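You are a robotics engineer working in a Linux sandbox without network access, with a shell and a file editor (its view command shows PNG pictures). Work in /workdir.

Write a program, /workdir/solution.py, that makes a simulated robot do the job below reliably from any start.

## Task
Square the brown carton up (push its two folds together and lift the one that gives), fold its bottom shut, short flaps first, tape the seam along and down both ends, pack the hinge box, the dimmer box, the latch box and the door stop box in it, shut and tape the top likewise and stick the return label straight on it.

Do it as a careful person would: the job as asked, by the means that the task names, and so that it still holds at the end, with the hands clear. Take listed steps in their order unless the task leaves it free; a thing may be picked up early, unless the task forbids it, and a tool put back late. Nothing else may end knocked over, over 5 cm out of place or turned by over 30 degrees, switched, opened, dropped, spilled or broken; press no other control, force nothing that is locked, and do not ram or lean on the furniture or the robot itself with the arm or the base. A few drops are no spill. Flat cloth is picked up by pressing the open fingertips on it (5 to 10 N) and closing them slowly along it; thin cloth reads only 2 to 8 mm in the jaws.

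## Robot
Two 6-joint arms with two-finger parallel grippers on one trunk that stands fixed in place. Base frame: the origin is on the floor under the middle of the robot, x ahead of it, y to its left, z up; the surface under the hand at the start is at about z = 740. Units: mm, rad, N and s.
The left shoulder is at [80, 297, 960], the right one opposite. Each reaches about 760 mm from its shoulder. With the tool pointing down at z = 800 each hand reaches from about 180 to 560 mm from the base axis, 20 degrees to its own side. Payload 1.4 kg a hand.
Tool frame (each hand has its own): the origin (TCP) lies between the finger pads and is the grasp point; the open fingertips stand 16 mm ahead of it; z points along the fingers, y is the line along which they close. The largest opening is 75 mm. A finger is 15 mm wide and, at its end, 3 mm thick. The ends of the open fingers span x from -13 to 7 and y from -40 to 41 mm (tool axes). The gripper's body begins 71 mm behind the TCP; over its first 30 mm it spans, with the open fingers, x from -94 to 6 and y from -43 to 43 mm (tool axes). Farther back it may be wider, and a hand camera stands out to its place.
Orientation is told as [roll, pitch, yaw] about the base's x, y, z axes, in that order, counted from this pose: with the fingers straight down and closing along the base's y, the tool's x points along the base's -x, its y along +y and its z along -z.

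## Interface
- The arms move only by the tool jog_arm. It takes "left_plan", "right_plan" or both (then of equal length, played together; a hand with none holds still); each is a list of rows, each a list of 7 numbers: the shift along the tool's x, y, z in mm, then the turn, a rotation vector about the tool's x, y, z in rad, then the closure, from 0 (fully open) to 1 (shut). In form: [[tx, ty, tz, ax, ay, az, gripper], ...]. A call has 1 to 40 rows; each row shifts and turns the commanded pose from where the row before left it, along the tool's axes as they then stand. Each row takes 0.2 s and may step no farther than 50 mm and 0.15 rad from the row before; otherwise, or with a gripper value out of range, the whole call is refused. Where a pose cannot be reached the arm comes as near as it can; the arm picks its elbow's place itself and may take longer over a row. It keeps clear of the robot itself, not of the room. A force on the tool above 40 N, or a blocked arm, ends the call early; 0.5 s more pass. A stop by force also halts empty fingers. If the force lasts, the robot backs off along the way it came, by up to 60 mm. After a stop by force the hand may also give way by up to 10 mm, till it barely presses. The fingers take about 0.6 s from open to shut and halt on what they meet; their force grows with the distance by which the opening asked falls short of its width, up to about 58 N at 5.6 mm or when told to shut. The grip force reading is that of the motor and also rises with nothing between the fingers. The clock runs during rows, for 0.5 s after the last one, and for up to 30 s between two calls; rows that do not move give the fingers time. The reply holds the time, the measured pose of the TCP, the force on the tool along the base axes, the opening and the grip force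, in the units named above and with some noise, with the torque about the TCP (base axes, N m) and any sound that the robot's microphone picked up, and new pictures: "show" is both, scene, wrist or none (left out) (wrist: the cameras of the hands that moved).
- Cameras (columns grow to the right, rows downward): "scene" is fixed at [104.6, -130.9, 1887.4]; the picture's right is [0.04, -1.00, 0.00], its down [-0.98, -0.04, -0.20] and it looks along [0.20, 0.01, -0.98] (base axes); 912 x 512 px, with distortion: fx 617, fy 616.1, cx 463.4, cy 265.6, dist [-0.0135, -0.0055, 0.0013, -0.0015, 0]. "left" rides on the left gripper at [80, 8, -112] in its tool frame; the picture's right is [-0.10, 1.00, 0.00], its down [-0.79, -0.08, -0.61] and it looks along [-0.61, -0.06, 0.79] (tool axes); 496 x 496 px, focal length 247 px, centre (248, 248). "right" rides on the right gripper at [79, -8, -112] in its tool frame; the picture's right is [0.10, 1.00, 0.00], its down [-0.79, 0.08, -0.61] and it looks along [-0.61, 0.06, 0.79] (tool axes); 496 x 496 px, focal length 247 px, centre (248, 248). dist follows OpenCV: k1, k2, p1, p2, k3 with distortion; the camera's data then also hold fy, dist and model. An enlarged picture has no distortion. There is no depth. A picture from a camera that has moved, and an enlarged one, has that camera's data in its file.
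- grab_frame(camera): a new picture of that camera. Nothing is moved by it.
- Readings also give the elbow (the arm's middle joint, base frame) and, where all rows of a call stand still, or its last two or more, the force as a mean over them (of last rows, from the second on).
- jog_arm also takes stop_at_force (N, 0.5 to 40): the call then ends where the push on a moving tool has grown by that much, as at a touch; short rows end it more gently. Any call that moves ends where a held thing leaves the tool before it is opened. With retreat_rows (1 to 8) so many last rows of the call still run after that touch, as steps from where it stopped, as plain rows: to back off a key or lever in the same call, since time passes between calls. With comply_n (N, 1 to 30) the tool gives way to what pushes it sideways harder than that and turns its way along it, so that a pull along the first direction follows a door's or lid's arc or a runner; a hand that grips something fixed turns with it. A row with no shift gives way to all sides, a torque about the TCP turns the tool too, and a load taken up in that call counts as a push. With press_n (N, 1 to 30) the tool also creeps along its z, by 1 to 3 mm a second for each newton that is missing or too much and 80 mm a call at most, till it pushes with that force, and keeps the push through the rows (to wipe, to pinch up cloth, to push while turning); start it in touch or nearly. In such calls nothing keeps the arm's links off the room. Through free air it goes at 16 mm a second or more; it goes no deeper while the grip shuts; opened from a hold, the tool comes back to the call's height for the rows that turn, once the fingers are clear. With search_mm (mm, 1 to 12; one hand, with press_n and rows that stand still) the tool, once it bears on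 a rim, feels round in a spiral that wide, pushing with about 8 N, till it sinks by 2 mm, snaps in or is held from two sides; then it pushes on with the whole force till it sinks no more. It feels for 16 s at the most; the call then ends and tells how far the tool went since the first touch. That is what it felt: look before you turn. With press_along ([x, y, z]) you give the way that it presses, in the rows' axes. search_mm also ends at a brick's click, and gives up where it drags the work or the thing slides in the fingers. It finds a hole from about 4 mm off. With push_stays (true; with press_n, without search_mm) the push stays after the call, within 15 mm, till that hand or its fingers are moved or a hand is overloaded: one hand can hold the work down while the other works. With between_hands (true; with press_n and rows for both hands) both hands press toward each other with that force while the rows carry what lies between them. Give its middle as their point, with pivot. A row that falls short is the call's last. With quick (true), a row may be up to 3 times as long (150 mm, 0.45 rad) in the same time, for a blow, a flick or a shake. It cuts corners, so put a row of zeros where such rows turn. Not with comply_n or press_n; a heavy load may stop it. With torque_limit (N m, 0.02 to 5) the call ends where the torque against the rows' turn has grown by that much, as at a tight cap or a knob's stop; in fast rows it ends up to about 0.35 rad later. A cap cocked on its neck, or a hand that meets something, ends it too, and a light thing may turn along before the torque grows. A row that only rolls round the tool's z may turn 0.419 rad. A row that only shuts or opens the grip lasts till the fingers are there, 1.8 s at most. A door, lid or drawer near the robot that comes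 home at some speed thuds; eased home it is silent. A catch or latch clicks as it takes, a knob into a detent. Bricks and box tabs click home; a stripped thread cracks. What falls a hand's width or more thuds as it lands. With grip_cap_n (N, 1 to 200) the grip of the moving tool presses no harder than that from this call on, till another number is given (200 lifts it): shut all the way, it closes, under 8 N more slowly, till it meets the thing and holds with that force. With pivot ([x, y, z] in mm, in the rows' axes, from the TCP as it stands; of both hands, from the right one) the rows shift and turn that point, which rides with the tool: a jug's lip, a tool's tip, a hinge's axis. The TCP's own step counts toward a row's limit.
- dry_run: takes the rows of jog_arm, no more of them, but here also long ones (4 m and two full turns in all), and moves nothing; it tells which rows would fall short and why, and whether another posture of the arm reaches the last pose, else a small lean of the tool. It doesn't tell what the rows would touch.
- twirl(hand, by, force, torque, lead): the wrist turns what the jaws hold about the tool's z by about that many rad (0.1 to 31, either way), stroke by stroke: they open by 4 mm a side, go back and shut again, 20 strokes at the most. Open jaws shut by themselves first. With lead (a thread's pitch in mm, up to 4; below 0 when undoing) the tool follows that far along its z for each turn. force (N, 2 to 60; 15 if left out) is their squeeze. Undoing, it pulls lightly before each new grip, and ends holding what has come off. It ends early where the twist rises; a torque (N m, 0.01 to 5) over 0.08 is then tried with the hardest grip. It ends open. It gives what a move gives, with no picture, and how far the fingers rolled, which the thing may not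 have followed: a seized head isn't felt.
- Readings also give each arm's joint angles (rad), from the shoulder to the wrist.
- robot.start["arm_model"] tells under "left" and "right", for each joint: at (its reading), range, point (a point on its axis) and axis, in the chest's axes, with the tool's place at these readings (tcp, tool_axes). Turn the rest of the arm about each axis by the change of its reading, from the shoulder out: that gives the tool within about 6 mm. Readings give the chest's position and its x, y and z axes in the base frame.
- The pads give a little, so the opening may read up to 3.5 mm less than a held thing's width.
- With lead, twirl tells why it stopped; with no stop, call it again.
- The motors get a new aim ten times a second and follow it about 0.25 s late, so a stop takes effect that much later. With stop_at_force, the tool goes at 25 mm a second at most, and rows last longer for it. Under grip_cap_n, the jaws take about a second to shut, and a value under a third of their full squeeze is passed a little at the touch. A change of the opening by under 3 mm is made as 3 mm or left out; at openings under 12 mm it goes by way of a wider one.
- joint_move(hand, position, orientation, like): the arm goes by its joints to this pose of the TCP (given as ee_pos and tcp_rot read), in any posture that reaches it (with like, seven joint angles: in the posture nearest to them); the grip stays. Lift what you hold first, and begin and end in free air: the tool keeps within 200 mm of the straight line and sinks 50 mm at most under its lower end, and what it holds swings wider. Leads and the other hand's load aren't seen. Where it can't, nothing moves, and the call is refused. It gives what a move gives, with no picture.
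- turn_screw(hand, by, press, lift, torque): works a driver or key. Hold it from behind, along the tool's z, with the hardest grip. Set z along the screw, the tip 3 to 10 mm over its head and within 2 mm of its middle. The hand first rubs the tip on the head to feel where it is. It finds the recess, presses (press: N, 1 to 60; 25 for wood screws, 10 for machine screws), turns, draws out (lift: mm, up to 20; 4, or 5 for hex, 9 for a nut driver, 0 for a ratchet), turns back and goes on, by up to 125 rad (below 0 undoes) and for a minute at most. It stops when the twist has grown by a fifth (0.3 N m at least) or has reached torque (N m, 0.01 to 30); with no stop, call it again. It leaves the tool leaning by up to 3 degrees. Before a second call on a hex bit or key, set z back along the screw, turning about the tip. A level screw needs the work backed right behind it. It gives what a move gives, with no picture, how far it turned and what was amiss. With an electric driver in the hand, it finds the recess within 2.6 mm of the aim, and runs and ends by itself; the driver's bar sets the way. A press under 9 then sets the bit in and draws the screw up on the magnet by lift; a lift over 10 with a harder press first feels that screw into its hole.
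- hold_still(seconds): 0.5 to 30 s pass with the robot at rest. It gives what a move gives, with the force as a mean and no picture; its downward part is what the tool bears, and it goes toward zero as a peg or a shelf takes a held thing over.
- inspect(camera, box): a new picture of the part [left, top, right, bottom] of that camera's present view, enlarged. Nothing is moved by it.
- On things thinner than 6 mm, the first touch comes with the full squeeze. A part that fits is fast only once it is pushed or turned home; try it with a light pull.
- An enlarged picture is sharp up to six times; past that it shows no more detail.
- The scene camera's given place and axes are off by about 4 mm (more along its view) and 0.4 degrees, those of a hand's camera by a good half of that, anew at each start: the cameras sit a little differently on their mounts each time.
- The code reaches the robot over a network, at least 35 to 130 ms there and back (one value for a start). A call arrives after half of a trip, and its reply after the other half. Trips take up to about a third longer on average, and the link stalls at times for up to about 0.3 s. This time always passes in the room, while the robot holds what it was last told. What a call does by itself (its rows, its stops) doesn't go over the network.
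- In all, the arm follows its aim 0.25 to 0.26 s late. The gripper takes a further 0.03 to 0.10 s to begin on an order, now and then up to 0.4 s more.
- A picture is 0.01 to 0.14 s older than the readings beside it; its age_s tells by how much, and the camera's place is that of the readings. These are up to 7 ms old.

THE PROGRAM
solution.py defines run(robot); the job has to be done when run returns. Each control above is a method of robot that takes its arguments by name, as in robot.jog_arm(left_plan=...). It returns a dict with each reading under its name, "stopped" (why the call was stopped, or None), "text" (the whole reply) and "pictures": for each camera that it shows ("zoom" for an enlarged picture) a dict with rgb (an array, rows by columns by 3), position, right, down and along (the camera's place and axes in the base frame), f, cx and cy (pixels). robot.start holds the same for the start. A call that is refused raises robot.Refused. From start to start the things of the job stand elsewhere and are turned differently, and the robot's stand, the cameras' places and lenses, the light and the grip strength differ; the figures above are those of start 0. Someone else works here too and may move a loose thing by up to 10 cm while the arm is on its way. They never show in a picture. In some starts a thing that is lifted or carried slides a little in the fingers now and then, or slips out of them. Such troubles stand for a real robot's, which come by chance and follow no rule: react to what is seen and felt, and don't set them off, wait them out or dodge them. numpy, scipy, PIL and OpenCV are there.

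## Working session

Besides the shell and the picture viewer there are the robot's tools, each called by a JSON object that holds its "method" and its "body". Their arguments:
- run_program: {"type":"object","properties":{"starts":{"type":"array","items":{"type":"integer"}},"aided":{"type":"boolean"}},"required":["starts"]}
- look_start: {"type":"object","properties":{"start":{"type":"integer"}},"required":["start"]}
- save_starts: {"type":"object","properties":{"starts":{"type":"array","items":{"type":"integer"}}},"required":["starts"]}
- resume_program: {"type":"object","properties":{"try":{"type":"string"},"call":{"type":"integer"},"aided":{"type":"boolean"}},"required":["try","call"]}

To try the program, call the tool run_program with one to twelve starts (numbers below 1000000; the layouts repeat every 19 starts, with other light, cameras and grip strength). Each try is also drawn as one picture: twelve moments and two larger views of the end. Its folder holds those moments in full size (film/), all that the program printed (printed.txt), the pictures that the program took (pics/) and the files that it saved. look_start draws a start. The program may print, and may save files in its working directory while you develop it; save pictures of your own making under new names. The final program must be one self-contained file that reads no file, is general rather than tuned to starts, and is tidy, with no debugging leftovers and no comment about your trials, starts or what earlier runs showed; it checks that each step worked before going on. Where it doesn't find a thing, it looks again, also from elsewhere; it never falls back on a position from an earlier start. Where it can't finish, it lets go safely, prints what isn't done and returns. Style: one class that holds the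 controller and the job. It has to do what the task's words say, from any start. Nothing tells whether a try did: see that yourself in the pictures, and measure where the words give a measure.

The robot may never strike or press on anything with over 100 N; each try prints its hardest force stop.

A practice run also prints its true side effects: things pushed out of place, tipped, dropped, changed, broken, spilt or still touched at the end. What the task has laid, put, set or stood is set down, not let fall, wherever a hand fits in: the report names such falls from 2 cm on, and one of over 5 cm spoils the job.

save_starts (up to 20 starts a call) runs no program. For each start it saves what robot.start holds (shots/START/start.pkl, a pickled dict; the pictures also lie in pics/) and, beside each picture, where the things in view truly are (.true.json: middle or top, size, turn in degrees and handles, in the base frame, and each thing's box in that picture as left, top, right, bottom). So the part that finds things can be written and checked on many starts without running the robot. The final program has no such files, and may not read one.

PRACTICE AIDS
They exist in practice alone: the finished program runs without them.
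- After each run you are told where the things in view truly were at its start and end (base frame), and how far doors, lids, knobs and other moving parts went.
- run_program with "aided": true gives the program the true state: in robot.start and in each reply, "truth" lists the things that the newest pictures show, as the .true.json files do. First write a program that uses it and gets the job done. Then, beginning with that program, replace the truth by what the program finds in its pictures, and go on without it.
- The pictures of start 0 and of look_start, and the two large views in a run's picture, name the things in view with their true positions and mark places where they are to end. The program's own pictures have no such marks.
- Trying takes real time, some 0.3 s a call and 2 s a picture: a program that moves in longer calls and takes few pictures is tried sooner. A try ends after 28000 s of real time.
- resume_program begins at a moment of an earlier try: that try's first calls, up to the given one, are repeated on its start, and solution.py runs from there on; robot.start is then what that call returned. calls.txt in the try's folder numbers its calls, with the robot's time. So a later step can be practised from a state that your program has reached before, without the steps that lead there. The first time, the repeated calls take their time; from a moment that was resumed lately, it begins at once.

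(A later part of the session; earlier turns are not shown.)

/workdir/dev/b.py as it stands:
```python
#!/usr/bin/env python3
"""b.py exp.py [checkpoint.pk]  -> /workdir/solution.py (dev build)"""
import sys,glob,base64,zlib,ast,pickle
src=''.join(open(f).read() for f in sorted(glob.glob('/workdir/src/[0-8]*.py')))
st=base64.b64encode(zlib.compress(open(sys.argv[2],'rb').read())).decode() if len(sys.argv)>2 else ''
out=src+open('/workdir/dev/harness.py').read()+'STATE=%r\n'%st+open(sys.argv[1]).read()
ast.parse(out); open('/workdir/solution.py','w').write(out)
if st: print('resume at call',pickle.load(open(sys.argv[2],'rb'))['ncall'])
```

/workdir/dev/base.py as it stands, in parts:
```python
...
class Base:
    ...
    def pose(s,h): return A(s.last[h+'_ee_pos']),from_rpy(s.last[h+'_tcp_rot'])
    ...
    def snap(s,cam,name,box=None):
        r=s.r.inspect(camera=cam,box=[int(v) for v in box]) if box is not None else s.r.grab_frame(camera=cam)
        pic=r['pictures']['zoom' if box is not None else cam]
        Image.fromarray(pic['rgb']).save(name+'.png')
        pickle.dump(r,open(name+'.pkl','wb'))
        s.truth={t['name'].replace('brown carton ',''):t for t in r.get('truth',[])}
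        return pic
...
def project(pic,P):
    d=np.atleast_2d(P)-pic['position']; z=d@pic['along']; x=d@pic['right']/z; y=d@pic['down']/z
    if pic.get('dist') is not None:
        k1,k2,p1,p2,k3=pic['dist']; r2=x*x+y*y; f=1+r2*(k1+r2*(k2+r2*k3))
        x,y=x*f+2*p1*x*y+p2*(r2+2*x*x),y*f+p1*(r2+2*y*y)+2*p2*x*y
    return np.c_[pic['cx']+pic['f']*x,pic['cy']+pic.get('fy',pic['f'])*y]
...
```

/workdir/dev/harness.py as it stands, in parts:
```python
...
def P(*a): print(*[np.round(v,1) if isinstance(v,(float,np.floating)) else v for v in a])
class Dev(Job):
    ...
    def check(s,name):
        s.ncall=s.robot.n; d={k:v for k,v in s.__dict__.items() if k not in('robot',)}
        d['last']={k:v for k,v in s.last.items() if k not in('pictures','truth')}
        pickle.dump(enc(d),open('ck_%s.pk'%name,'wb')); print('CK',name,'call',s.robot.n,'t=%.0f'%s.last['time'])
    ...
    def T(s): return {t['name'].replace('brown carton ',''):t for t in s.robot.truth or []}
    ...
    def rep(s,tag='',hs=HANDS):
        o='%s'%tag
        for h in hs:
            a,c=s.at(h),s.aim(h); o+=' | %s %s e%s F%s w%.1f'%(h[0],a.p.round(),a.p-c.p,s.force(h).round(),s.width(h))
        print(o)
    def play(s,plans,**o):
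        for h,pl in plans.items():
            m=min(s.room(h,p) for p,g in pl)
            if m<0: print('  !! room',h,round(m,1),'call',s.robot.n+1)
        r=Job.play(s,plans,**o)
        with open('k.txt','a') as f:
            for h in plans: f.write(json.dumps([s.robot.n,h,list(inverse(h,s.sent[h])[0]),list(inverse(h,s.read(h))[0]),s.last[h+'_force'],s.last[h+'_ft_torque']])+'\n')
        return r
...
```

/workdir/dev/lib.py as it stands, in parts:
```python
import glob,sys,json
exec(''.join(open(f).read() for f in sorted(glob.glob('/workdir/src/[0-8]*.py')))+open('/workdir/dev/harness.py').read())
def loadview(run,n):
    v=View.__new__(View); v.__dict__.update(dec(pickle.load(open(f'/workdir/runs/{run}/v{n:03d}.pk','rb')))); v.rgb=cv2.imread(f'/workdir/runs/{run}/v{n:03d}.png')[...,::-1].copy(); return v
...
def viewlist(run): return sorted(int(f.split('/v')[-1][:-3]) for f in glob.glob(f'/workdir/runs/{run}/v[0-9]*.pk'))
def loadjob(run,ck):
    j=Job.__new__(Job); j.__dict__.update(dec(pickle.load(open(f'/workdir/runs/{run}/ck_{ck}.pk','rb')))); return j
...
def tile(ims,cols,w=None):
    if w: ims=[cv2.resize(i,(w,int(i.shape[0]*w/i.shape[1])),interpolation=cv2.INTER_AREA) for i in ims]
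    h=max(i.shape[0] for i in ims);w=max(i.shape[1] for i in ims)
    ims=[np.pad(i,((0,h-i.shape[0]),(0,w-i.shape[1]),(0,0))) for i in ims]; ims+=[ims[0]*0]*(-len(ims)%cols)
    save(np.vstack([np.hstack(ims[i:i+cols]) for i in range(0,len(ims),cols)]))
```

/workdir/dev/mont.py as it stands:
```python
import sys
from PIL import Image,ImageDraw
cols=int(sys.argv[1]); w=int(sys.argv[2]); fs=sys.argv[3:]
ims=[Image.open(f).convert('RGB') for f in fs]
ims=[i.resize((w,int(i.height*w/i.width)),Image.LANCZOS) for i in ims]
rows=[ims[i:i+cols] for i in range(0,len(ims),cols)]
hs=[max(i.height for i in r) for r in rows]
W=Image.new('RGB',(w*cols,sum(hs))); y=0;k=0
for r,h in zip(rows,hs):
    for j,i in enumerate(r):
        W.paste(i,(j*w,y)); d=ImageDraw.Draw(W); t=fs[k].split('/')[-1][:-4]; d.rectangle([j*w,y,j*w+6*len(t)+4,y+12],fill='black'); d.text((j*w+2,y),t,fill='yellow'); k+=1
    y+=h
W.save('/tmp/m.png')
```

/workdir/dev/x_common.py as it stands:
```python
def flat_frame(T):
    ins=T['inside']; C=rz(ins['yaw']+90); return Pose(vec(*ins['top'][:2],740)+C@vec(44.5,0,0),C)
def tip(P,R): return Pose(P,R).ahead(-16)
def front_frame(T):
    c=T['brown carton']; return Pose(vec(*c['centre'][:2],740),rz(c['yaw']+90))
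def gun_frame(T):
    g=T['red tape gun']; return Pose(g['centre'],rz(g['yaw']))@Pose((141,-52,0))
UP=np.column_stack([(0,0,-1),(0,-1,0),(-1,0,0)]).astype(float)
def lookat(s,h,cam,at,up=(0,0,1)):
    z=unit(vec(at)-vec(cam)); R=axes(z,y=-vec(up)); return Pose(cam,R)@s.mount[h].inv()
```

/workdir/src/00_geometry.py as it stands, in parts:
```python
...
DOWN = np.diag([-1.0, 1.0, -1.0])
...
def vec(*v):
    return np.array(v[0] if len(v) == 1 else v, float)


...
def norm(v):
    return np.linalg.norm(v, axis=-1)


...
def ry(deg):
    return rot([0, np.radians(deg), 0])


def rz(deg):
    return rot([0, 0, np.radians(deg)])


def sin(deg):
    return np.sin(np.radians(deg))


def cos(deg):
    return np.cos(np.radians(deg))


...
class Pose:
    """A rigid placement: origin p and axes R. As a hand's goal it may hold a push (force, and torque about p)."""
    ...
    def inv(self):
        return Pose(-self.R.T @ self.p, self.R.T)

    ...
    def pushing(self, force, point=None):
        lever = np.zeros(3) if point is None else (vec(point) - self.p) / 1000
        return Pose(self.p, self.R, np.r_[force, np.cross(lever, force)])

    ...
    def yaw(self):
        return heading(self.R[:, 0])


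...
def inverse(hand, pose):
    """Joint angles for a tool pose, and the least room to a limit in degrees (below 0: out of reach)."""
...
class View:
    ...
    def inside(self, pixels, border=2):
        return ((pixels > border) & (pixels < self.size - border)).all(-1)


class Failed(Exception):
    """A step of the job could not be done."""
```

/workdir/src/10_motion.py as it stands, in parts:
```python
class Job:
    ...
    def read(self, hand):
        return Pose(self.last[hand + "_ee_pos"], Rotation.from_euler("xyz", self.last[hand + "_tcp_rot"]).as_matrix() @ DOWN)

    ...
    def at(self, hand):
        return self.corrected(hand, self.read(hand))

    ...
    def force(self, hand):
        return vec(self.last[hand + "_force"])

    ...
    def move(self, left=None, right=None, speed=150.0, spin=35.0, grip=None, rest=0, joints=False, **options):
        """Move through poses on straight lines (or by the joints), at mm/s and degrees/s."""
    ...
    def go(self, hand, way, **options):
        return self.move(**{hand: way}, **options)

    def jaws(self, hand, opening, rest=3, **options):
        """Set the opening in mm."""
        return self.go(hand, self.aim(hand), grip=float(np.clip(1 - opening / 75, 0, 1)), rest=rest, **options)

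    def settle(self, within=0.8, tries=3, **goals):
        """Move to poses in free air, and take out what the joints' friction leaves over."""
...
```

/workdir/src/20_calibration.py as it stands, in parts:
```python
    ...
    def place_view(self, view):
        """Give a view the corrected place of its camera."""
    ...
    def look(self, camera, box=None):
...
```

View /tmp/m.png

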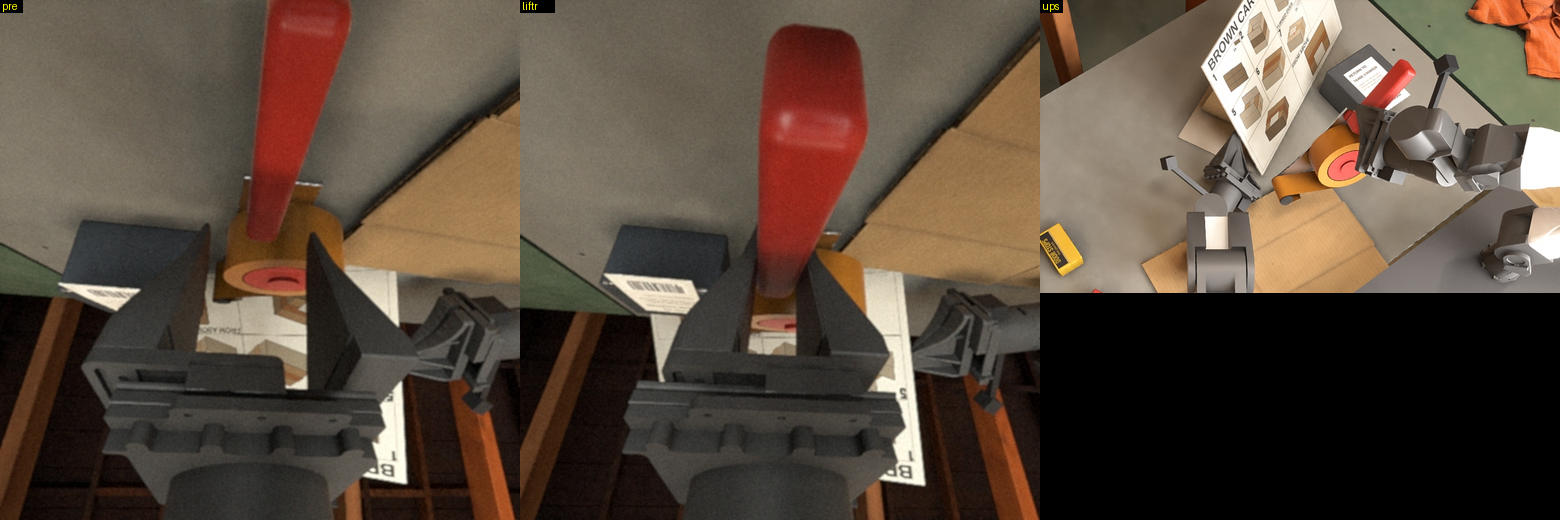

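```bash
cd /workdir; python3 - <<'E'
s=open('dev/harness.py').read()
s=s.replace("""            if m<0: print('  !! room',h,round(m,1),'call',s.robot.n+1)
""","""            if m<0: print('  !! room',h,round(m,1),'call',s.robot.n+1)
            if m<-8: raise Failed('out of reach')
""")
open('dev/harness.py','w').write(s)
E
cat > /tmp/f.py <<'E'
exec(open('/workdir/dev/lib.py').read())
def gunR(psi,phi):
    d=vec(cos(psi),sin(psi),0); z=vec(0,0,1)
    u=-z*cos(phi)-d*sin(phi); v=-d*cos(phi)+z*sin(phi)
    return np.column_stack([u,v,np.cross(u,v)]),d
for top in (848,933):
  for al in (0,20,35,50):
    H=Pose((-205,34,-3),ry(-al)@DOWN); res=[]
    for cx in (330,400,470):
      for cy in (-100,0,100):
        for psi in range(0,360,15):
            m=99
            for sx,dz,phi in ((-134,-45,0),(-134,12,10),(0,12,40),(134,12,55),(134,-50,55),(134,-50,30)):
                R,d=gunR(psi,phi); m=min(m,inverse('right',Pose(vec(cx,cy,top+dz)+d*sx,R)@H)[1])
            res.append((round(m),cx,cy,psi))
    res.sort(reverse=True); print(top,al,res[:9])
E
python3 /tmp/f.py; cat > /tmp/g.py <<'E'
exec(open('/workdir/dev/lib.py').read())
run='006_start8'; j=loadjob(run,'cal'); ims=[]
for n in viewlist(run):
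    v=j.place_view(loadview(run,n)); c=vec(440,-285,775); u=v.project(c); d=norm(c-v.pose.p)
    if v.inside(u,40) and d<520:
        k=int(130*v.f[0]/d); x,y=u.astype(int); im=np.pad(v.rgb,((k,k),(k,k),(0,0)))[y:y+2*k,x:x+2*k]; ims.append(cv2.resize(im,(450,450),interpolation=cv2.INTER_CUBIC)); print(n,d)
ims.append(cv2.resize(np.array(Image.open('/workdir/runs/021_start8/ups.png'))[60:400,380:720],(450,450),interpolation=cv2.INTER_CUBIC))
tile(ims[-3:],3)
E
python3 /tmp/g.py
```

```text
848 0 [(-62, 470, 100, 180), (-62, 470, 100, 165), (-62, 470, 100, 150), (-62, 470, 100, 135), (-62, 470, 100, 120), (-62, 470, 100, 105), (-62, 470, 0, 195), (-62, 470, 0, 180), (-62, 470, 0, 165)]
848 20 [(-18, 330, -100, 195), (-19, 470, -100, 165), (-19, 400, 0, 180), (-19, 330, 100, 195), (-25, 400, 100, 180), (-25, 400, -100, 165), (-26, 470, 0, 165), (-27, 330, 0, 180), (-30, 470, -100, 150)]
848 35 [(-15, 330, 0, 195), (-18, 470, -100, 165), (-18, 400, 0, 180), (-21, 330, 100, 195), (-25, 400, 100, 180), (-27, 470, 0, 165), (-27, 400, -100, 165), (-29, 330, -100, 195), (-30, 330, 0, 180)]
848 50 [(-26, 400, 0, 180), (-29, 470, -100, 165), (-29, 330, -100, 195), (-32, 470, 0, 165), (-33, 330, -100, 210), (-33, 330, -100, 180), (-35, 330, 0, 195), (-39, 330, 100, 180), (-39, 330, -100, 120)]
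933 0 [(-62, 470, 100, 180), (-62, 470, 100, 165), (-62, 470, 100, 150), (-62, 470, 100, 135), (-62, 470, 100, 120), (-62, 470, 100, 105), (-62, 470, 0, 195), (-62, 470, 0, 180), (-62, 470, 0, 165)]
933 20 [(-6, 330, 0, 195), (-9, 400, -100, 180), (-19, 470, -100, 165), (-19, 400, 0, 180), (-19, 330, 100, 195), (-21, 330, -100, 180), (-25, 400, 100, 180), (-25, 400, -100, 165), (-26, 470, 0, 165)]
933 35 [(-27, 400, -100, 165), (-29, 470, 0, 165), (-30, 330, 0, 195), (-30, 330, 0, 180), (-31, 400, 0, 180), (-33, 400, -100, 180), (-33, 330, 100, 180), (-34, 470, -100, 150), (-35, 470, -100, 165)]
933 50 [(-33, 330, -100, 180), (-39, 330, 100, 180), (-44, 470, -100, 150), (-46, 400, 100, 165), (-46, 400, 0, 165), (-47, 330, -100, 150), (-49, 470, 0, 150), (-49, 330, -100, 120), (-50, 330, 0, 150)]
5 477.2185395976876
8 321.80234391471043
11 433.58276043332745
14 333.7808876036026
17 436.2594012886854
20 384.70377784577096
23 483.7855593024063
```

View /tmp/m.png

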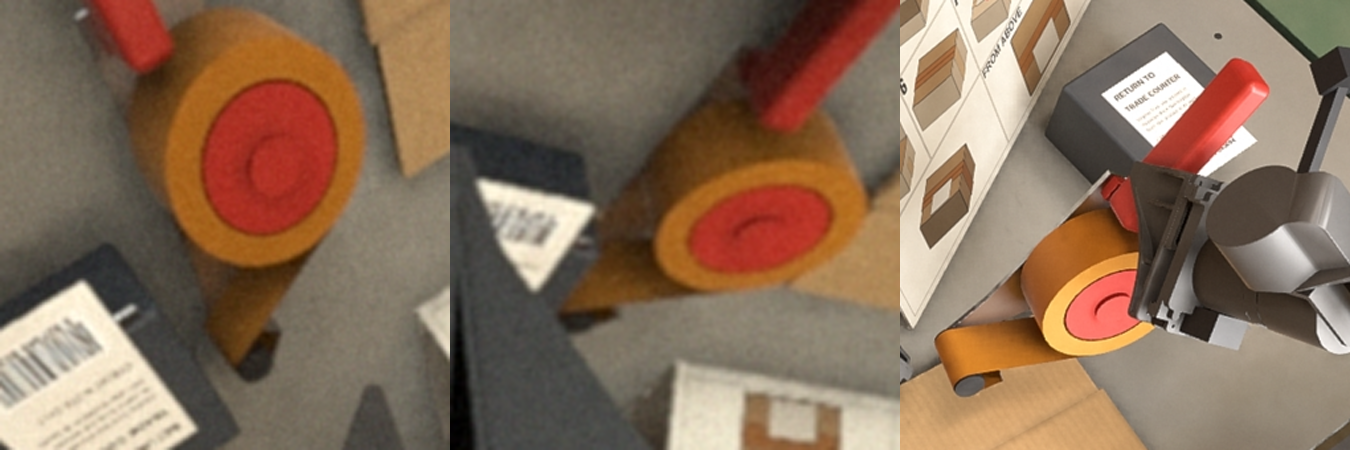

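```bash
cd /workdir; cat >> dev/x_common.py <<'E'
def gunR(psi,phi):
    d=vec(cos(psi),sin(psi),0); z=vec(0,0,1)
    u=-z*cos(phi)-d*sin(phi); v=-d*cos(phi)+z*sin(phi)
    return np.column_stack([u,v,np.cross(u,v)])
E
cat > /tmp/f.py <<'E'
exec(open('/workdir/dev/lib.py').read()); exec(open('/workdir/dev/x_common.py').read())
for top in (848,933):
  for al in (0,20):
    H=Pose((-182,34,-3),ry(-al)@rz(180)@DOWN); res=[]
    for cx in (330,400,470):
      for cy in (-100,0,100,200):
        row=[]
        for psi in range(60,200,15):
            m=99
            for sx,dz,phi in ((-134,-45,0),(-134,12,10),(0,12,40),(134,12,55),(134,-50,55),(134,-50,30)):
                R=gunR(psi,phi); m=min(m,inverse('right',Pose(vec(cx,cy,top+dz)+rz(psi)[:,0]*sx,R)@H)[1])
            row.append('%4d'%m)
        print(top,al,cx,'%4d'%cy,''.join(row))
E
python3 /tmp/f.py
cat dev/x_common.py > dev/e6.py; cat >> dev/e6.py <<'E'
def run(robot):
    s=Dev(robot); s.look('scene'); F=flat_frame(s.T()); G=gun_frame(s.T()); s.G0=G; s.F0=F
    H=Pose((-205,34,-3),ry(-25)@DOWN); g=G@H; com=vec(-125,45,0); W=3.4
    s.move(right=g+(0,0,90),left=Pose((380,260,900),rz(-60)@ry(-25)@DOWN),grip={'right':.25,'left':1},joints=True,speed=220,rest=1)
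    s.settle(right=g+(0,0,40)); s.settle(right=g); s.jaws('right',0); s.hold=G.inv()@s.at('right')
    s.load['right']=(W,s.hold.inv()(com))
    s.go('right',g+(0,0,90),speed=80,rest=3); s.rep('lift',['right'])
    G2=Pose((350,20,783),rz(110))
    s.go('right',G2@s.hold+(0,0,70),rest=2); s.rep('over',['right']); s.go('right',G2@s.hold,speed=50,rest=1)
    s.load['right']=None; s.go('right',G2@s.hold,rest=2); s.jaws('right',55); s.go('right',G2@s.hold+(0,0,70))
    s.look('scene'); G2=gun_frame(s.T()); P(G2.p,G2.yaw())
    H=Pose((-184,34,-3),ry(-15)@rz(180)@DOWN); g=G2@H
    s.go('right',g+(0,0,70),joints=True,spin=42); s.settle(right=g+(0,0,40)); s.snap('pre','right'); s.settle(right=g); s.jaws('right',0); s.hold=G2.inv()@s.at('right'); s.rep('shut',['right'])
    s.load['right']=(W,s.hold.inv()(com))
    s.go('right',g+(0,0,130),speed=80,rest=3); s.rep('lift',['right'])
    U=Pose((358,-140,830),gunR(90,30))
    s.go('right',U@s.hold,joints=True,rest=4); s.rep('up',['right'])
    s.snap('up','left'); s.snap('upr','right'); s.snap('ups',at=U(-50,0,0)); P(s.T().get('red tape gun'),(s.at('right')@s.hold.inv())(-141,52,0))
    s.check('up')
E
python3 dev/b.py dev/e6.py runs/006_start8/ck_cal.pk
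```

```text
848 0 330 -100 -148  -3  -3   1  12   3  -8 -34 -78 -86
848 0 330    0 -238 -52  -2   6  14  18   5  -7 -31 -72
848 0 330  100 -331-295-100 -40  23  25  20   7  -5 -20
848 0 330  200 -425-392-198-140 -70   7  36  21   8  -5
848 0 400 -100  -36   2   5  14  15   2 -11 -49 -77 -92
848 0 400    0 -269 -75 -17  18  24  17   4  -8 -29 -63
848 0 400  100 -358-168-113 -48  26  30  19   6  -5 -14
848 0 400  200 -449-263-210-146 -72  10  36  20  -3 -61
848 0 470 -100  -76 -18  19  24  17   4  -9 -29 -56-161
848 0 470    0 -157-105 -41  25  28  18   5  -6 -18 -36
848 0 470  100 -390-194-134 -62  16  35  20   7 -18 -71
848 0 470  200 -478-286-228-159 -80   4  36  -2 -62-119
848 20 330 -100 -189-139 -64   9  13  18  19   6  -5 -34
848 20 330    0 -278-236-168 -66  13  20  28  23   2  -9
848 20 330  100 -370-333-271-166 -58  21  31  41  23  -7
848 20 330  200 -463-430-372-267-155 -61  31  45   6 -54
848 20 400 -100 -219-148 -44  14  20  28  19   0 -19 -59
848 20 400    0 -308-250-153 -43  19  28  38  19   0 -53
848 20 400  100 -397-348-260-145 -47  28  39  36  -5 -71
848 20 400  200 -488-445-365-246-145 -53  39  11 -48-111
848 20 470 -100 -250-151 -42  20  28  39  19  -1 -58-128
848 20 470    0 -339-260-145 -45  26  36  37  15 -50-123
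848 20 470  100 -428-362-251-143 -50  35  47  -6 -68-137
848 20 470  200 -516-461-357-242-147 -54  11 -46-106-171
933 0 330 -100 -161   2  10  17  24  26  14   1 -14-101
933 0 330    0 -250 -67 -18  16  25  34  28  16   1  -2
933 0 330  100 -341-306-113 -55  11  36  36  29  18   5
933 0 330  200 -434-401-210-153 -85  -8  50  37  30 -23
933 0 400 -100  -51  -1  17  26  33  28  12   0 -10-108
933 0 400    0 -280 -89 -33  23  33  34  28  14   2   0
933 0 400  100 -368-180-127 -63   9  44  35  29  18 -27
933 0 400  200 -458-274-222-159 -86  -6  49  36 -21 -77
933 0 470 -100  -90 -34  24  34  34  28  14   2   0-175
933 0 470    0 -170-118 -56  15  41  35  28  17  -6 -52
933 0 470  100 -399-206-147 -77   0  48  36  19 -36 -87
933 0 470  200 -487-297-240-172 -94 -11  31 -20 -78-133
933 20 330 -100 -209-163 -93   0  13  18  22  20  13 -59
933 20 330    0 -296-256-193 -95   4  20  28  33  16 -23
933 20 330  100 -386-351-291-191 -85   5  31  42  18 -42
933 20 330  200 -477-446-390-288-177 -85   4  22 -26 -85
933 20 400 -100 -240-173 -73  14  20  28  29  14 -28 -93
933 20 400    0 -326-271-179 -71  19  28  38  29 -19 -88
933 20 400  100 -413-366-282-169 -72  16  39  19 -38-103
933 20 400  200 -502-461-385-268-167 -76  14 -21 -78-140
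933 20 470 -100 -271-177 -70  20  28  39  28 -23 -92-159
933 20 470    0 -357-282-170 -71  17  36  38 -19 -83-154
933 20 470  100 -443-381-273-166 -74  15  13 -38 -99-166
933 20 470  200 -530-478-377-262-168 -77 -28 -75-134-198
resume at call 24
```

```bash
cd /workdir; sed -i 's/U=Pose((358,-140,830),gunR(90,30))/U=Pose((400,-140,830),gunR(110,30))/' dev/e6.py; python3 dev/b.py dev/e6.py runs/006_start8/ck_cal.pk
```

```text
resume at call 24
```

{"method": "resume_program", "body": {"try": "006_start8", "call": 24, "aided": true}}

```text
start 8: the program ran to its end; ended at 69 s after 28 calls; force stops 0; side effects: returns gun is still touched; picture: runs/022_start8/film.png
truly, at the start (base frame, mm): brown carton middle [353.0, 120.0, 742.0], turned -89.0 degrees; hinge box middle [352.0, 436.0, 754.0], turned -103.0 degrees; brown carton inside top [308.0, 119.0, 828.0], turned -89.0 degrees; dimmer box middle [543.0, 418.0, 759.0], turned -9.0 degrees; latch box middle [405.0, 316.0, 756.0], turned 115.0 degrees; door stop box middle [550.0, 297.0, 757.0], turned -1.0 degrees; return label middle [464.0, -403.0, 815.0], turned -89.0 degrees; brown carton back bottom flap middle [262.0, -52.0, 752.0], turned to 0.0 degrees (shut 90.0, open 0.0); brown carton back wall middle [356.0, -50.0, 752.0], turned to 178.0 degrees (shut 90.0, open 0.0); brown carton front bottom flap middle [259.0, 118.0, 742.0], turned to 0.0 degrees (shut 90.0, open 0.0); brown carton left bottom flap middle [262.0, 153.0, 749.0], turned to 0.0 degrees (shut 90.0, open 0.0); brown carton back top flap middle [450.0, -48.0, 752.0], turned to 0.0 degrees (shut 90.0, open 0.0); brown carton left wall middle [352.0, 155.0, 749.0], turned to 2.0 degrees (shut 90.0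, open 0.0); brown carton front top flap middle [447.0, 122.0, 742.0], turned to 0.0 degrees (shut 90.0, open 0.0); brown carton left top flap middle [442.0, 157.0, 749.0], turned to 0.0 degrees (shut 90.0, open 0.0); red tape gun middle [379.0, -271.0, 769.0], turned 3.0 degrees
truly, at the end (base frame, mm): brown carton middle [339.0, 121.0, 742.0], turned -80.0 degrees; hinge box middle [352.0, 436.0, 754.0], turned -103.0 degrees; brown carton inside top [296.0, 113.0, 828.0], turned -80.0 degrees; dimmer box middle [543.0, 418.0, 759.0], turned -9.0 degrees; latch box middle [405.0, 316.0, 756.0], turned 115.0 degrees; door stop box middle [550.0, 297.0, 757.0], turned -1.0 degrees; return label middle [464.0, -403.0, 815.0], turned -89.0 degrees; red tape gun middle [388.0, -121.0, 972.0], turned -81.0 degrees; brown carton left top flap middle [422.0, 172.0, 749.0], turned to 0.0 degrees (shut 90.0, open 0.0); brown carton left wall middle [333.0, 156.0, 749.0], turned to 2.0 degrees (shut 90.0, open 0.0); brown carton front top flap middle [432.0, 138.0, 742.0], turned to -0.0 degrees (shut 90.0, open 0.0); brown carton left bottom flap middle [245.0, 140.0, 749.0], turned to 0.0 degrees (shut 90.0, open 0.0); brown carton back wall middle [370.0, -46.0, 752.0], turned to 178.0 degrees (shut 90.0, open 0.0); brown carton front bottom flap middle [247.0, 104.0, 742.0], turned to 0.0 degrees (shut 90.0, open 0.0); brown carton back top flap middle [462.0, -29.0, 752.0], turned to 0.0 degrees (shut 90.0, open 0.0); brown carton back bottom flap middle [277.0, -63.0, 751.0], turned to 0.3 degrees (shut 90.0, open 0.0)
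truly, parts that move: brown carton back bottom flap turns from 90 (shut) to 0 (open) degrees: 0 at the start, 0 to 0.3 on the way, 0.3 at the end; brown carton back wall turns from 90 (shut) to 0 (open) degrees: 178 at the start, 178 to 178 on the way, 178 at the end; brown carton front bottom flap turns from 90 (shut) to 0 (open) degrees: 0 at the start, 0 to 0 on the way, 0 at the end; brown carton left bottom flap turns from 90 (shut) to 0 (open) degrees: 0 at the start, 0 to 0 on the way, 0 at the end; brown carton back top flap turns from 90 (shut) to 0 (open) degrees: 0 at the start, 0 to 0 on the way, 0 at the end; brown carton left wall turns from 90 (shut) to 0 (open) degrees: 2 at the start, 2 to 2 on the way, 2 at the end; brown carton front top flap turns from 90 (shut) to 0 (open) degrees: 0 at the start, 0 to 0 on the way, -0 at the end; brown carton left top flap turns from 90 (shut) to 0 (open) degrees: 0 at the start, 0 to 0 on the way, 0 at the end
lift | r [ 312. -293.  852.] e[-4.3 -0.5 -4. ] F[ 1. -0. -8.] w21.9
over | r [ 388. -187.  848.] e[ 0.3 -1.8 -1.1] F[-2.  0. -4.] w21.9
[354.   13.3 778. ] 111.0
shut | r [ 388. -171.  775.] e[0.9 0.7 1.7] F[-1. -0.  2.] w21.9
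lift | r [ 388. -171.  900.] e[ 0.1 -0.3 -4.7] F[ 1.  0. -5.] w21.9
up | r [ 380.  -80. 1001.] e[-1.3  0.1 -5.3] F[ 0. -0. -3.] w21.9
{'name': 'red tape gun', 'centre': [388.0, -121.0, 972.0], 'size': [307.0, 125.0, 58.0], 'yaw': -81.0, 'tilt': 85, 'foot_top_z': [806.0, 1138.0], 'handles': [[374.0, -59.0, 1043.0]]} [ 389.6 -116.   972.8]
CK up call 52 t=68
```

```bash
cd /workdir/runs/022_start8; python3 ../../dev/mont.py 3 520 up.png upr.png ups.png
```

```text
(no output)
```

View /tmp/m.png

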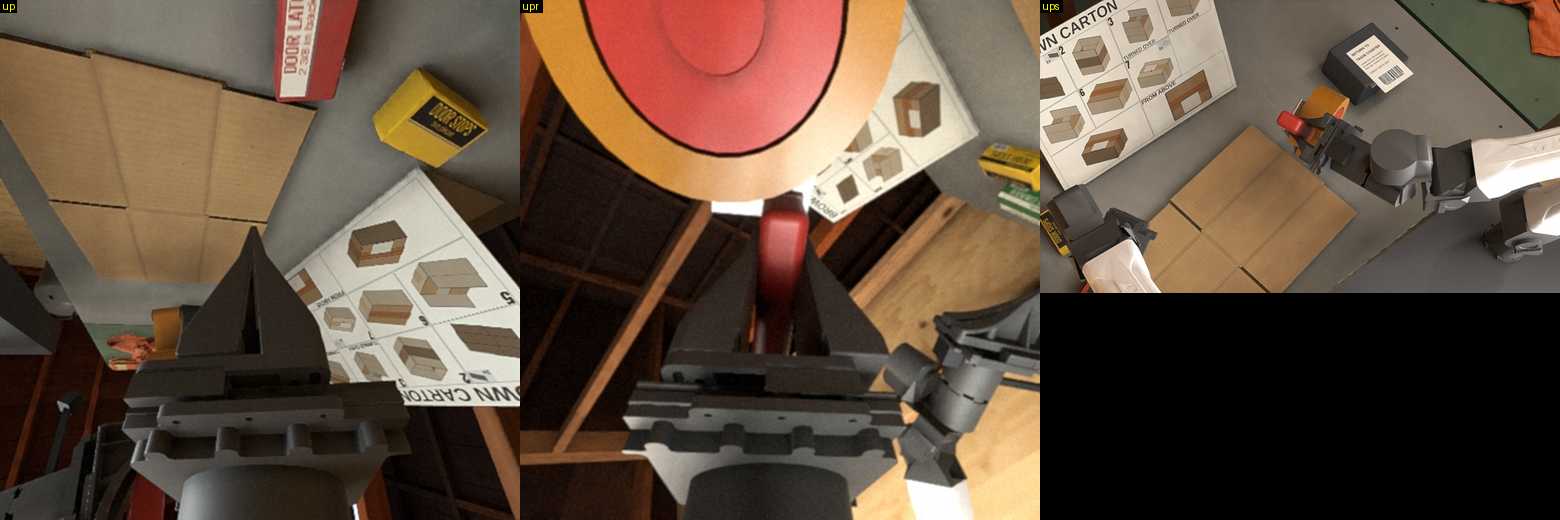

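```bash
cd /workdir; cat dev/x_common.py > dev/e6.py; cat >> dev/e6.py <<'E'
def run(robot):
    s=Dev(robot); s.look('scene')
    RL=rz(-70)@ry(-50)@DOWN; c=vec(7,0,16); Lp=vec(310,130,752)
    s.go('left',Pose(Lp-RL@c+(0,0,40),RL),joints=True); s.go('left',[Pose(Lp-RL@c-(0,0,3),RL),Pose(Lp-RL@c-(0,0,3),RL).pushing((0,0,-14),Lp)],speed=50)
    d=rz(100)[:,0]; A=vec(385,-135,765.5)
    def gp(t,phi,dz=0,f=0,pull=0):
        p=A+d*t+(0,0,dz); return (Pose(p,gunR(100,phi))@s.hold).pushing(vec(0,0,-f)+d*pull,p)
    def rep(tag):
        G=s.at('right')@s.hold.inv(); P(tag,'roller',rz(-100)@(G.p-A),'F',rz(-100)@s.force('right'),'phi',np.degrees(np.arcsin(G.R[2,1])),'cant',np.degrees(np.arcsin(G.R[2,2])),s.last.get('sound'))
        s.snap(tag,at=A+d*80,r=120); s.snap(tag+'l','left',at=A+d*60,r=90)
    s.go('right',[gp(0,20,20),gp(0,20,-1),gp(0,20,-1,6)],speed=50,rest=3); rep('press')
    s.go('right',[gp(60,20,-1,6)],speed=50,rest=3); rep('p60')
    s.go('right',[gp(130,20,-1,6)],speed=50,rest=3); rep('p130')
    s.check('laid')
    s.go('right',[gp(130,20,-1,0),gp(150,20,40)],speed=50,rest=3); rep('lift')
    print(s.last['text']); print(list(s.T()))
E
python3 dev/b.py dev/e6.py runs/022_start8/ck_up.pk
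```

```text
resume at call 52
```

{"method": "resume_program", "body": {"try": "022_start8", "call": 52, "aided": true}}

```text
start 8: the program ran to its end; ended at 87 s after 19 calls; force stops 0; side effects: returns left is still touched; returns gun is still touched; picture: runs/023_start8/film.png
truly, at the start (base frame, mm): brown carton middle [353.0, 120.0, 742.0], turned -89.0 degrees; hinge box middle [352.0, 436.0, 754.0], turned -103.0 degrees; brown carton inside top [308.0, 119.0, 828.0], turned -89.0 degrees; dimmer box middle [543.0, 418.0, 759.0], turned -9.0 degrees; latch box middle [405.0, 316.0, 756.0], turned 115.0 degrees; door stop box middle [550.0, 297.0, 757.0], turned -1.0 degrees; return label middle [464.0, -403.0, 815.0], turned -89.0 degrees; brown carton back bottom flap middle [262.0, -52.0, 752.0], turned to 0.0 degrees (shut 90.0, open 0.0); brown carton back wall middle [356.0, -50.0, 752.0], turned to 178.0 degrees (shut 90.0, open 0.0); brown carton front bottom flap middle [259.0, 118.0, 742.0], turned to 0.0 degrees (shut 90.0, open 0.0); brown carton left bottom flap middle [262.0, 153.0, 749.0], turned to 0.0 degrees (shut 90.0, open 0.0); brown carton back top flap middle [450.0, -48.0, 752.0], turned to 0.0 degrees (shut 90.0, open 0.0); brown carton left wall middle [352.0, 155.0, 749.0], turned to 2.0 degrees (shut 90.0, open 0.0); brown carton front top flap middle [447.0, 122.0, 742.0], turned to 0.0 degrees (shut 90.0, open 0.0); brown carton left top flap middle [442.0, 157.0, 749.0], turned to 0.0 degrees (shut 90.0, open 0.0); red tape gun middle [379.0, -271.0, 769.0], turned 3.0 degrees
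truly, at the end (base frame, mm): brown carton middle [339.0, 121.0, 742.0], turned -80.0 degrees; hinge box middle [352.0, 436.0, 754.0], turned -103.0 degrees; dimmer box middle [543.0, 418.0, 759.0], turned -9.0 degrees; latch box middle [405.0, 316.0, 756.0], turned 115.0 degrees; door stop box middle [550.0, 297.0, 757.0], turned -1.0 degrees; return label middle [464.0, -403.0, 815.0], turned -89.0 degrees; brown carton left wall middle [333.0, 156.0, 749.0], turned to 2.0 degrees (shut 90.0, open 0.0); brown carton left bottom flap middle [245.0, 140.0, 749.0], turned to 0.0 degrees (shut 90.0, open 0.0); brown carton front bottom flap middle [247.0, 104.0, 742.0], turned to 0.0 degrees (shut 90.0, open 0.0); red tape gun middle [356.0, 7.0, 947.0], turned -94.0 degrees; brown carton left top flap middle [422.0, 172.0, 749.0], turned to 0.0 degrees (shut 90.0, open 0.0); brown carton front top flap middle [432.0, 138.0, 742.0], turned to 0.0 degrees (shut 90.0, open 0.0); brown carton back wall middle [370.0, -46.0, 752.0], turned to 178.0 degrees (shut 90.0, open 0.0); brown carton back bottom flap middle [277.0, -63.0, 751.0], turned to 0.3 degrees (shut 90.0, open 0.0); brown carton back top flap middle [462.0, -29.0, 752.0], turned to 0.0 degrees (shut 90.0, open 0.0); leaflet middle [708.0, 42.0, 873.0], turned -89.0 degrees
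truly, parts that move: brown carton back bottom flap turns from 90 (shut) to 0 (open) degrees: 0 at the start, 0 to 0.3 on the way, 0.3 at the end; brown carton back wall turns from 90 (shut) to 0 (open) degrees: 178 at the start, 178 to 178 on the way, 178 at the end; brown carton front bottom flap turns from 90 (shut) to 0 (open) degrees: 0 at the start, 0 to 0 on the way, 0 at the end; brown carton left bottom flap turns from 90 (shut) to 0 (open) degrees: 0 at the start, 0 to 0 on the way, 0 at the end; brown carton back top flap turns from 90 (shut) to 0 (open) degrees: 0 at the start, 0 to 0 on the way, 0 at the end; brown carton left wall turns from 90 (shut) to 0 (open) degrees: 2 at the start, 2 to 2 on the way, 2 at the end; brown carton front top flap turns from 90 (shut) to 0 (open) degrees: 0 at the start, 0 to 0 on the way, 0 at the end; brown carton left top flap turns from 90 (shut) to 0 (open) degrees: 0 at the start, 0 to 0 on the way, 0 at the end
press roller [3.8 1.1 0.2] F [0.2 1.7 4.3] phi 19.4 cant -0.0 None
p60 roller [50.8  2.2  0.5] F [-3.2  0.2  3. ] phi 21.3 cant 0.2 None
p130 roller [121.    0.2   1.7] F [-0.9 -0.1  4. ] phi 21.3 cant 0.0 None
CK laid call 67 t=83
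lift roller [148.9   2.4  34.1] F [-0.9  0.3 -5. ] phi 20.1 cant 0.8 None
time: 86.7
left_ee_pos: [304.1, 142.2, 760.0]
left_tcp_rot: [-0.044, -0.834, -1.15]
left_force: [-0.8, -0.5, 10.5]
left_mean force: [-0.23, -0.52, 10.54]
left_ft_torque: [-0.07, -0.1, 0.03]
left_grip_width: 0.0
left_grasp_force: 36.8
left_joint angles: [0.316, 0.354, 0.0, 2.747, -0.564, 0.955, -0.656]
left_elbow: [165.9, 265.0, 1208.2]
right_ee_pos: [352.3, 38.8, 993.4]
right_tcp_rot: [-1.072, -1.07, 1.18]
right_force: [-0.1, -0.9, -5.0]
right_mean force: [0.21, -1.89, -6.06]
right_ft_torque: [0.14, 0.02, 0.04]
right_grip_width: 21.9
right_grasp_force: 51.1
right_joint angles: [1.192, 0.244, 0.0, 2.016, -0.18, 2.653, 0.014]
right_elbow: [91.1, -222.0, 1216.1]
right joints allow a turn about the tool's z of: [2.094, -2.094]
chest position: [-0.0, 0.0, 960.1]
chest axes: [[1.0, 0.0, 0.0001], [0.0, 1.0, 0.0], [-0.0001, 0.0, 1.0]]
['brown carton', 'hinge box', 'inside', 'dimmer box', 'latch box', 'door stop box', 'return label', 'left wall', 'left bottom flap', 'front bottom flap', 'red tape gun', 'left top flap', 'front top flap', 'back wall', 'back bottom flap', 'back top flap']
```

```bash
cd /workdir/runs/023_start8; python3 ../../dev/mont.py 4 400 pressl.png p60l.png p130l.png liftl.png press.png p60.png p130.png lift.png
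```

```text
(no output)
```

View /tmp/m.png

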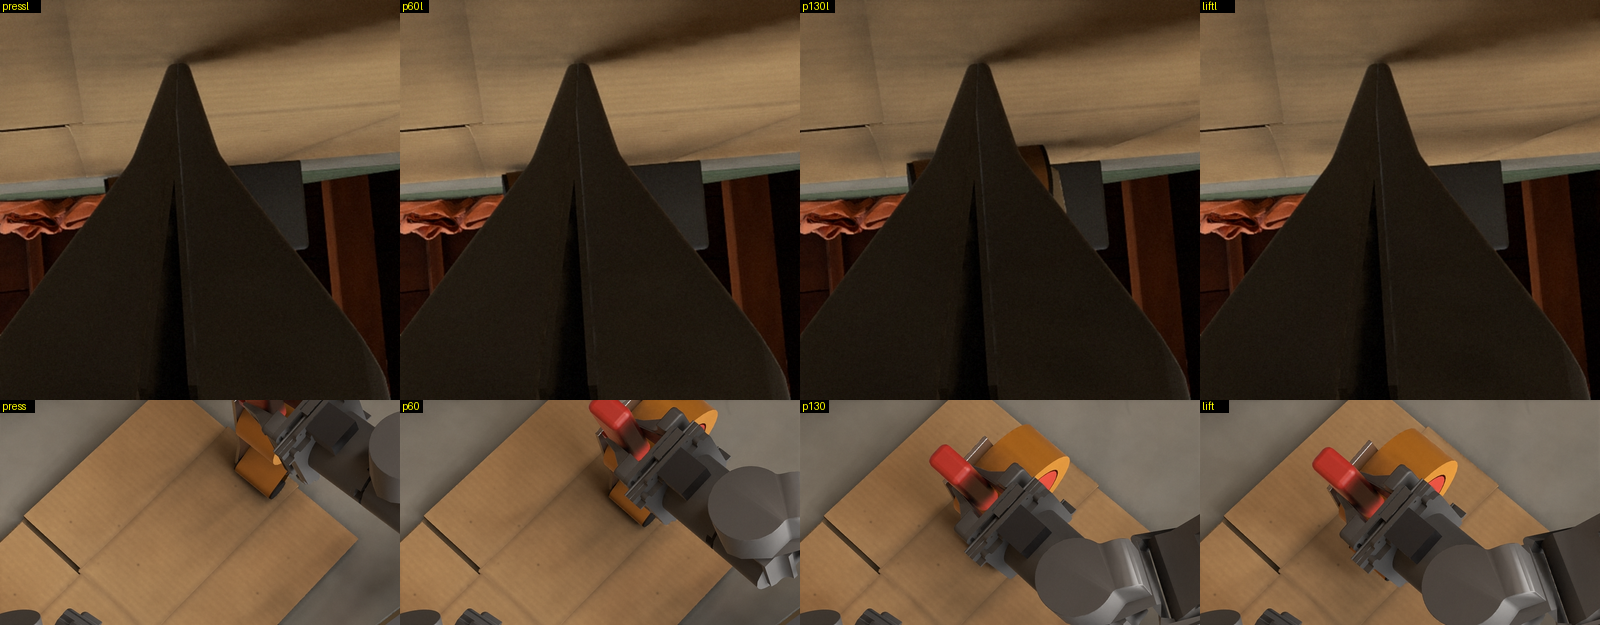

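```bash
cd /workdir; python3 - <<'E'
s=open('dev/e6.py').read()
a=s.index("    s.go('left',Pose(Lp"); b=s.index("    d=rz(100)"); c=s.index("    s.go('right',[gp(0,20,20)")
s=s[:a]+s[b:c]+"""    s.go('right',[gp(130,20,-1,0),gp(150,20,30)],speed=50,rest=3)
    s.go('left',[Pose(Lp-RL@c+(0,0,40),RL),Pose((400,170,850),rz(-95)@ry(-55)@DOWN)],rest=2); rep('lift')
    s.go('right',[gp(120,20,110)],speed=50,rest=3); rep('lift2')
    s.go('right',[gp(-60,0,110)],speed=80,rest=3); rep('lift3')
"""
open('dev/e7.py','w').write(s)
E
python3 dev/b.py dev/e7.py runs/023_start8/ck_laid.pk
```

```text
resume at call 67
```

{"method": "resume_program", "body": {"try": "023_start8", "call": 67, "aided": true}}

```text
start 8: the program ran to its end; ended at 99 s after 14 calls; force stops 0; side effects: returns gun is still touched; picture: runs/024_start8/film.png
truly, at the start (base frame, mm): brown carton middle [353.0, 120.0, 742.0], turned -89.0 degrees; hinge box middle [352.0, 436.0, 754.0], turned -103.0 degrees; brown carton inside top [308.0, 119.0, 828.0], turned -89.0 degrees; dimmer box middle [543.0, 418.0, 759.0], turned -9.0 degrees; latch box middle [405.0, 316.0, 756.0], turned 115.0 degrees; door stop box middle [550.0, 297.0, 757.0], turned -1.0 degrees; return label middle [464.0, -403.0, 815.0], turned -89.0 degrees; brown carton back bottom flap middle [262.0, -52.0, 752.0], turned to 0.0 degrees (shut 90.0, open 0.0); brown carton back wall middle [356.0, -50.0, 752.0], turned to 178.0 degrees (shut 90.0, open 0.0); brown carton front bottom flap middle [259.0, 118.0, 742.0], turned to 0.0 degrees (shut 90.0, open 0.0); brown carton left bottom flap middle [262.0, 153.0, 749.0], turned to 0.0 degrees (shut 90.0, open 0.0); brown carton back top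 flap middle [450.0, -48.0, 752.0], turned to 0.0 degrees (shut 90.0, open 0.0); brown carton left wall middle [352.0, 155.0, 749.0], turned to 2.0 degrees (shut 90.0, open 0.0); brown carton front top flap middle [447.0, 122.0, 742.0], turned to 0.0 degrees (shut 90.0, open 0.0); brown carton left top flap middle [442.0, 157.0, 749.0], turned to 0.0 degrees (shut 90.0, open 0.0); red tape gun middle [379.0, -271.0, 769.0], turned 3.0 degrees
truly, at the end (base frame, mm): hinge box middle [352.0, 436.0, 754.0], turned -103.0 degrees; brown carton inside top [294.0, 114.0, 828.0], turned -80.0 degrees; dimmer box middle [543.0, 418.0, 759.0], turned -9.0 degrees; latch box middle [405.0, 316.0, 756.0], turned 115.0 degrees; door stop box middle [550.0, 297.0, 757.0], turned -1.0 degrees; return label middle [464.0, -403.0, 815.0], turned -89.0 degrees; red tape gun middle [397.0, -249.0, 999.0], turned -171.0 degrees; brown carton left top flap middle [420.0, 173.0, 749.0], turned to 0.0 degrees (shut 90.0, open 0.0); brown carton front top flap middle [430.0, 139.0, 742.0], turned to 0.0 degrees (shut 90.0, open 0.0); brown carton left wall middle [331.0, 157.0, 749.0], turned to 2.0 degrees (shut 90.0, open 0.0); brown carton left bottom flap middle [243.0, 140.0, 749.0], turned to 0.0 degrees (shut 90.0, open 0.0); brown carton front bottom flap middle [246.0, 105.0, 742.0], turned to 0.0 degrees (shut 90.0, open 0.0); brown carton back top flap middle [461.0, -28.0, 752.0], turned to 0.0 degrees (shut 90.0, open 0.0); brown carton back wall middle [369.0, -45.0, 752.0], turned to 178.0 degrees (shut 90.0, open 0.0); brown carton back bottom flap middle [276.0, -62.0, 751.0], turned to 0.3 degrees (shut 90.0, open 0.0); leaflet middle [708.0, 42.0, 873.0], turned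 -89.0 degrees
truly, parts that move: brown carton back bottom flap turns from 90 (shut) to 0 (open) degrees: 0 at the start, 0 to 0.3 on the way, 0.3 at the end; brown carton back wall turns from 90 (shut) to 0 (open) degrees: 178 at the start, 178 to 178 on the way, 178 at the end; brown carton front bottom flap turns from 90 (shut) to 0 (open) degrees: 0 at the start, 0 to 0 on the way, 0 at the end; brown carton left bottom flap turns from 90 (shut) to 0 (open) degrees: 0 at the start, 0 to 0 on the way, 0 at the end; brown carton back top flap turns from 90 (shut) to 0 (open) degrees: 0 at the start, 0 to 0 on the way, 0 at the end; brown carton left wall turns from 90 (shut) to 0 (open) degrees: 2 at the start, 2 to 2 on the way, 2 at the end; brown carton front top flap turns from 90 (shut) to 0 (open) degrees: 0 at the start, 0 to 0 on the way, 0 at the end; brown carton left top flap turns from 90 (shut) to 0 (open) degrees: 0 at the start, 0 to 0 on the way, 0 at the end
lift roller [149.1   2.4  25.2] F [ 0.1 -0.4 -4.8] phi 20.0 cant 0.8 None
lift2 roller [121.7   2.3 104.2] F [ 0.4  0.4 -4.4] phi 19.9 cant 0.3 None
lift3 roller [-60.1   6.5 104.1] F [ 0.7 -0.4 -4.1] phi -0.1 cant 1.2 None
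```

```bash
cd /workdir/runs/024_start8; python3 ../../dev/mont.py 3 450 liftl.png lift2l.png lift3l.png lift.png lift2.png lift3.png
```

```text
(no output)
```

View /tmp/m.png

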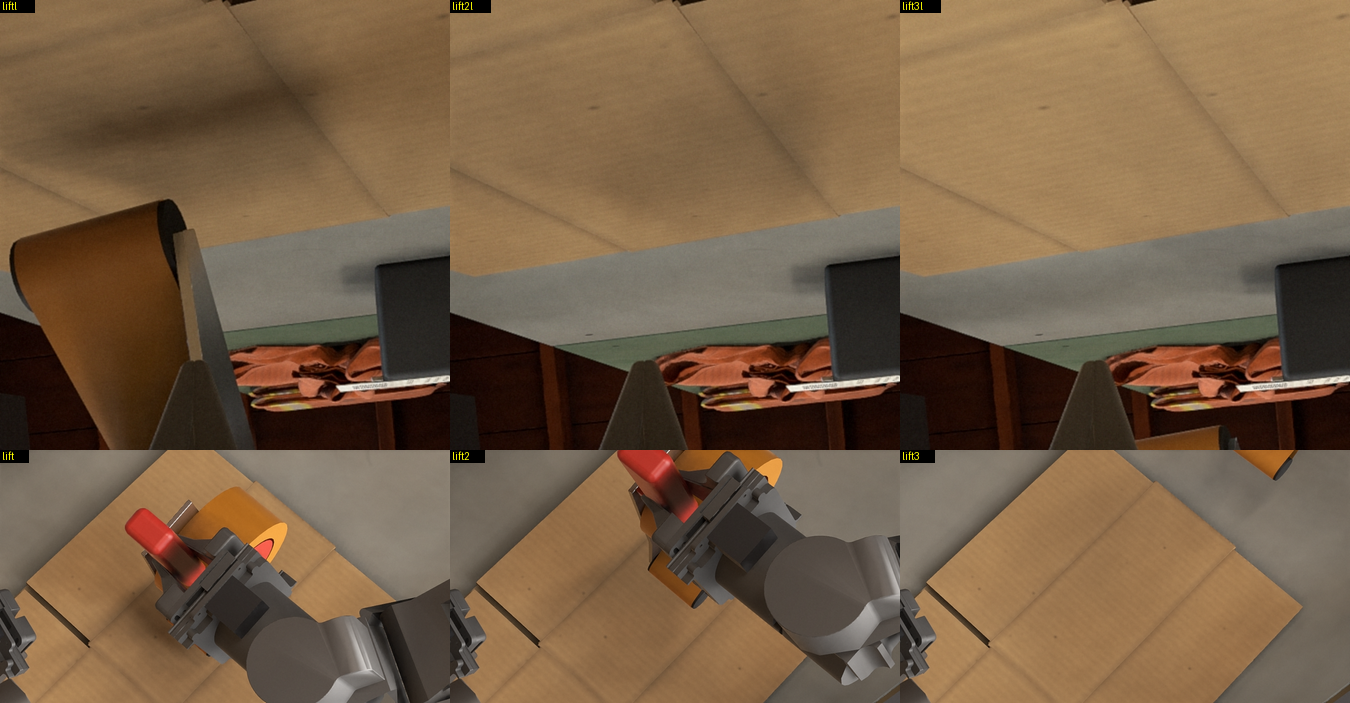

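```bash
cd /workdir; cat dev/x_common.py > dev/e6.py; cat >> dev/e6.py <<'E'
def run(robot):
    s=Dev(robot); s.look('scene')
    def stroke(tag,A,psi,phi,f,L):
        d=rz(psi)[:,0]
        def gp(t,dz=0,f=0):
            p=A+d*t+(0,0,dz); return (Pose(p,gunR(psi,phi))@s.hold).pushing(vec(0,0,-f),p)
        def rep(tag):
            G=s.at('right')@s.hold.inv(); P(tag,'roller',rz(-psi)@(G.p-A),'F',rz(-psi)@s.force('right'),'phi',np.degrees(np.arcsin(G.R[2,1])),'cant',np.degrees(np.arcsin(G.R[2,2])),[l for l in s.last['text'].split('\n') if 'sound' in l or 'hear' in l])
        s.go('right',gp(0,50),joints=True)
        s.go('right',[gp(0,-1),gp(0,-1,f)],speed=50,rest=6); rep(tag)
        s.go('right',[gp(L,-1,f)],speed=40,rest=1); rep(tag)
        s.go('right',[gp(L,-1,0),gp(L,50)],speed=60,rest=1); rep(tag); s.snap(tag,at=A,r=150)
    A=vec(385,-125,765.5)
    s.go('right',Pose(s.at('right').p+(0,0,50),s.at('right').R))
    stroke('a',A,100,0,15,80); stroke('b',A,100,45,12,60); stroke('c',A+(-12,70,0),100,20,12,-70); stroke('d',A,100,-25,12,70)
    s.go('left',[Pose(s.at('left').p+(0,0,50),s.at('left').R),Pose((300,450,950),DOWN)],joints=True)
    stroke('e',vec(345,158,763),190,25,12,80)
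E
python3 dev/b.py dev/e6.py runs/023_start8/ck_laid.pk
```

```text
resume at call 67
```

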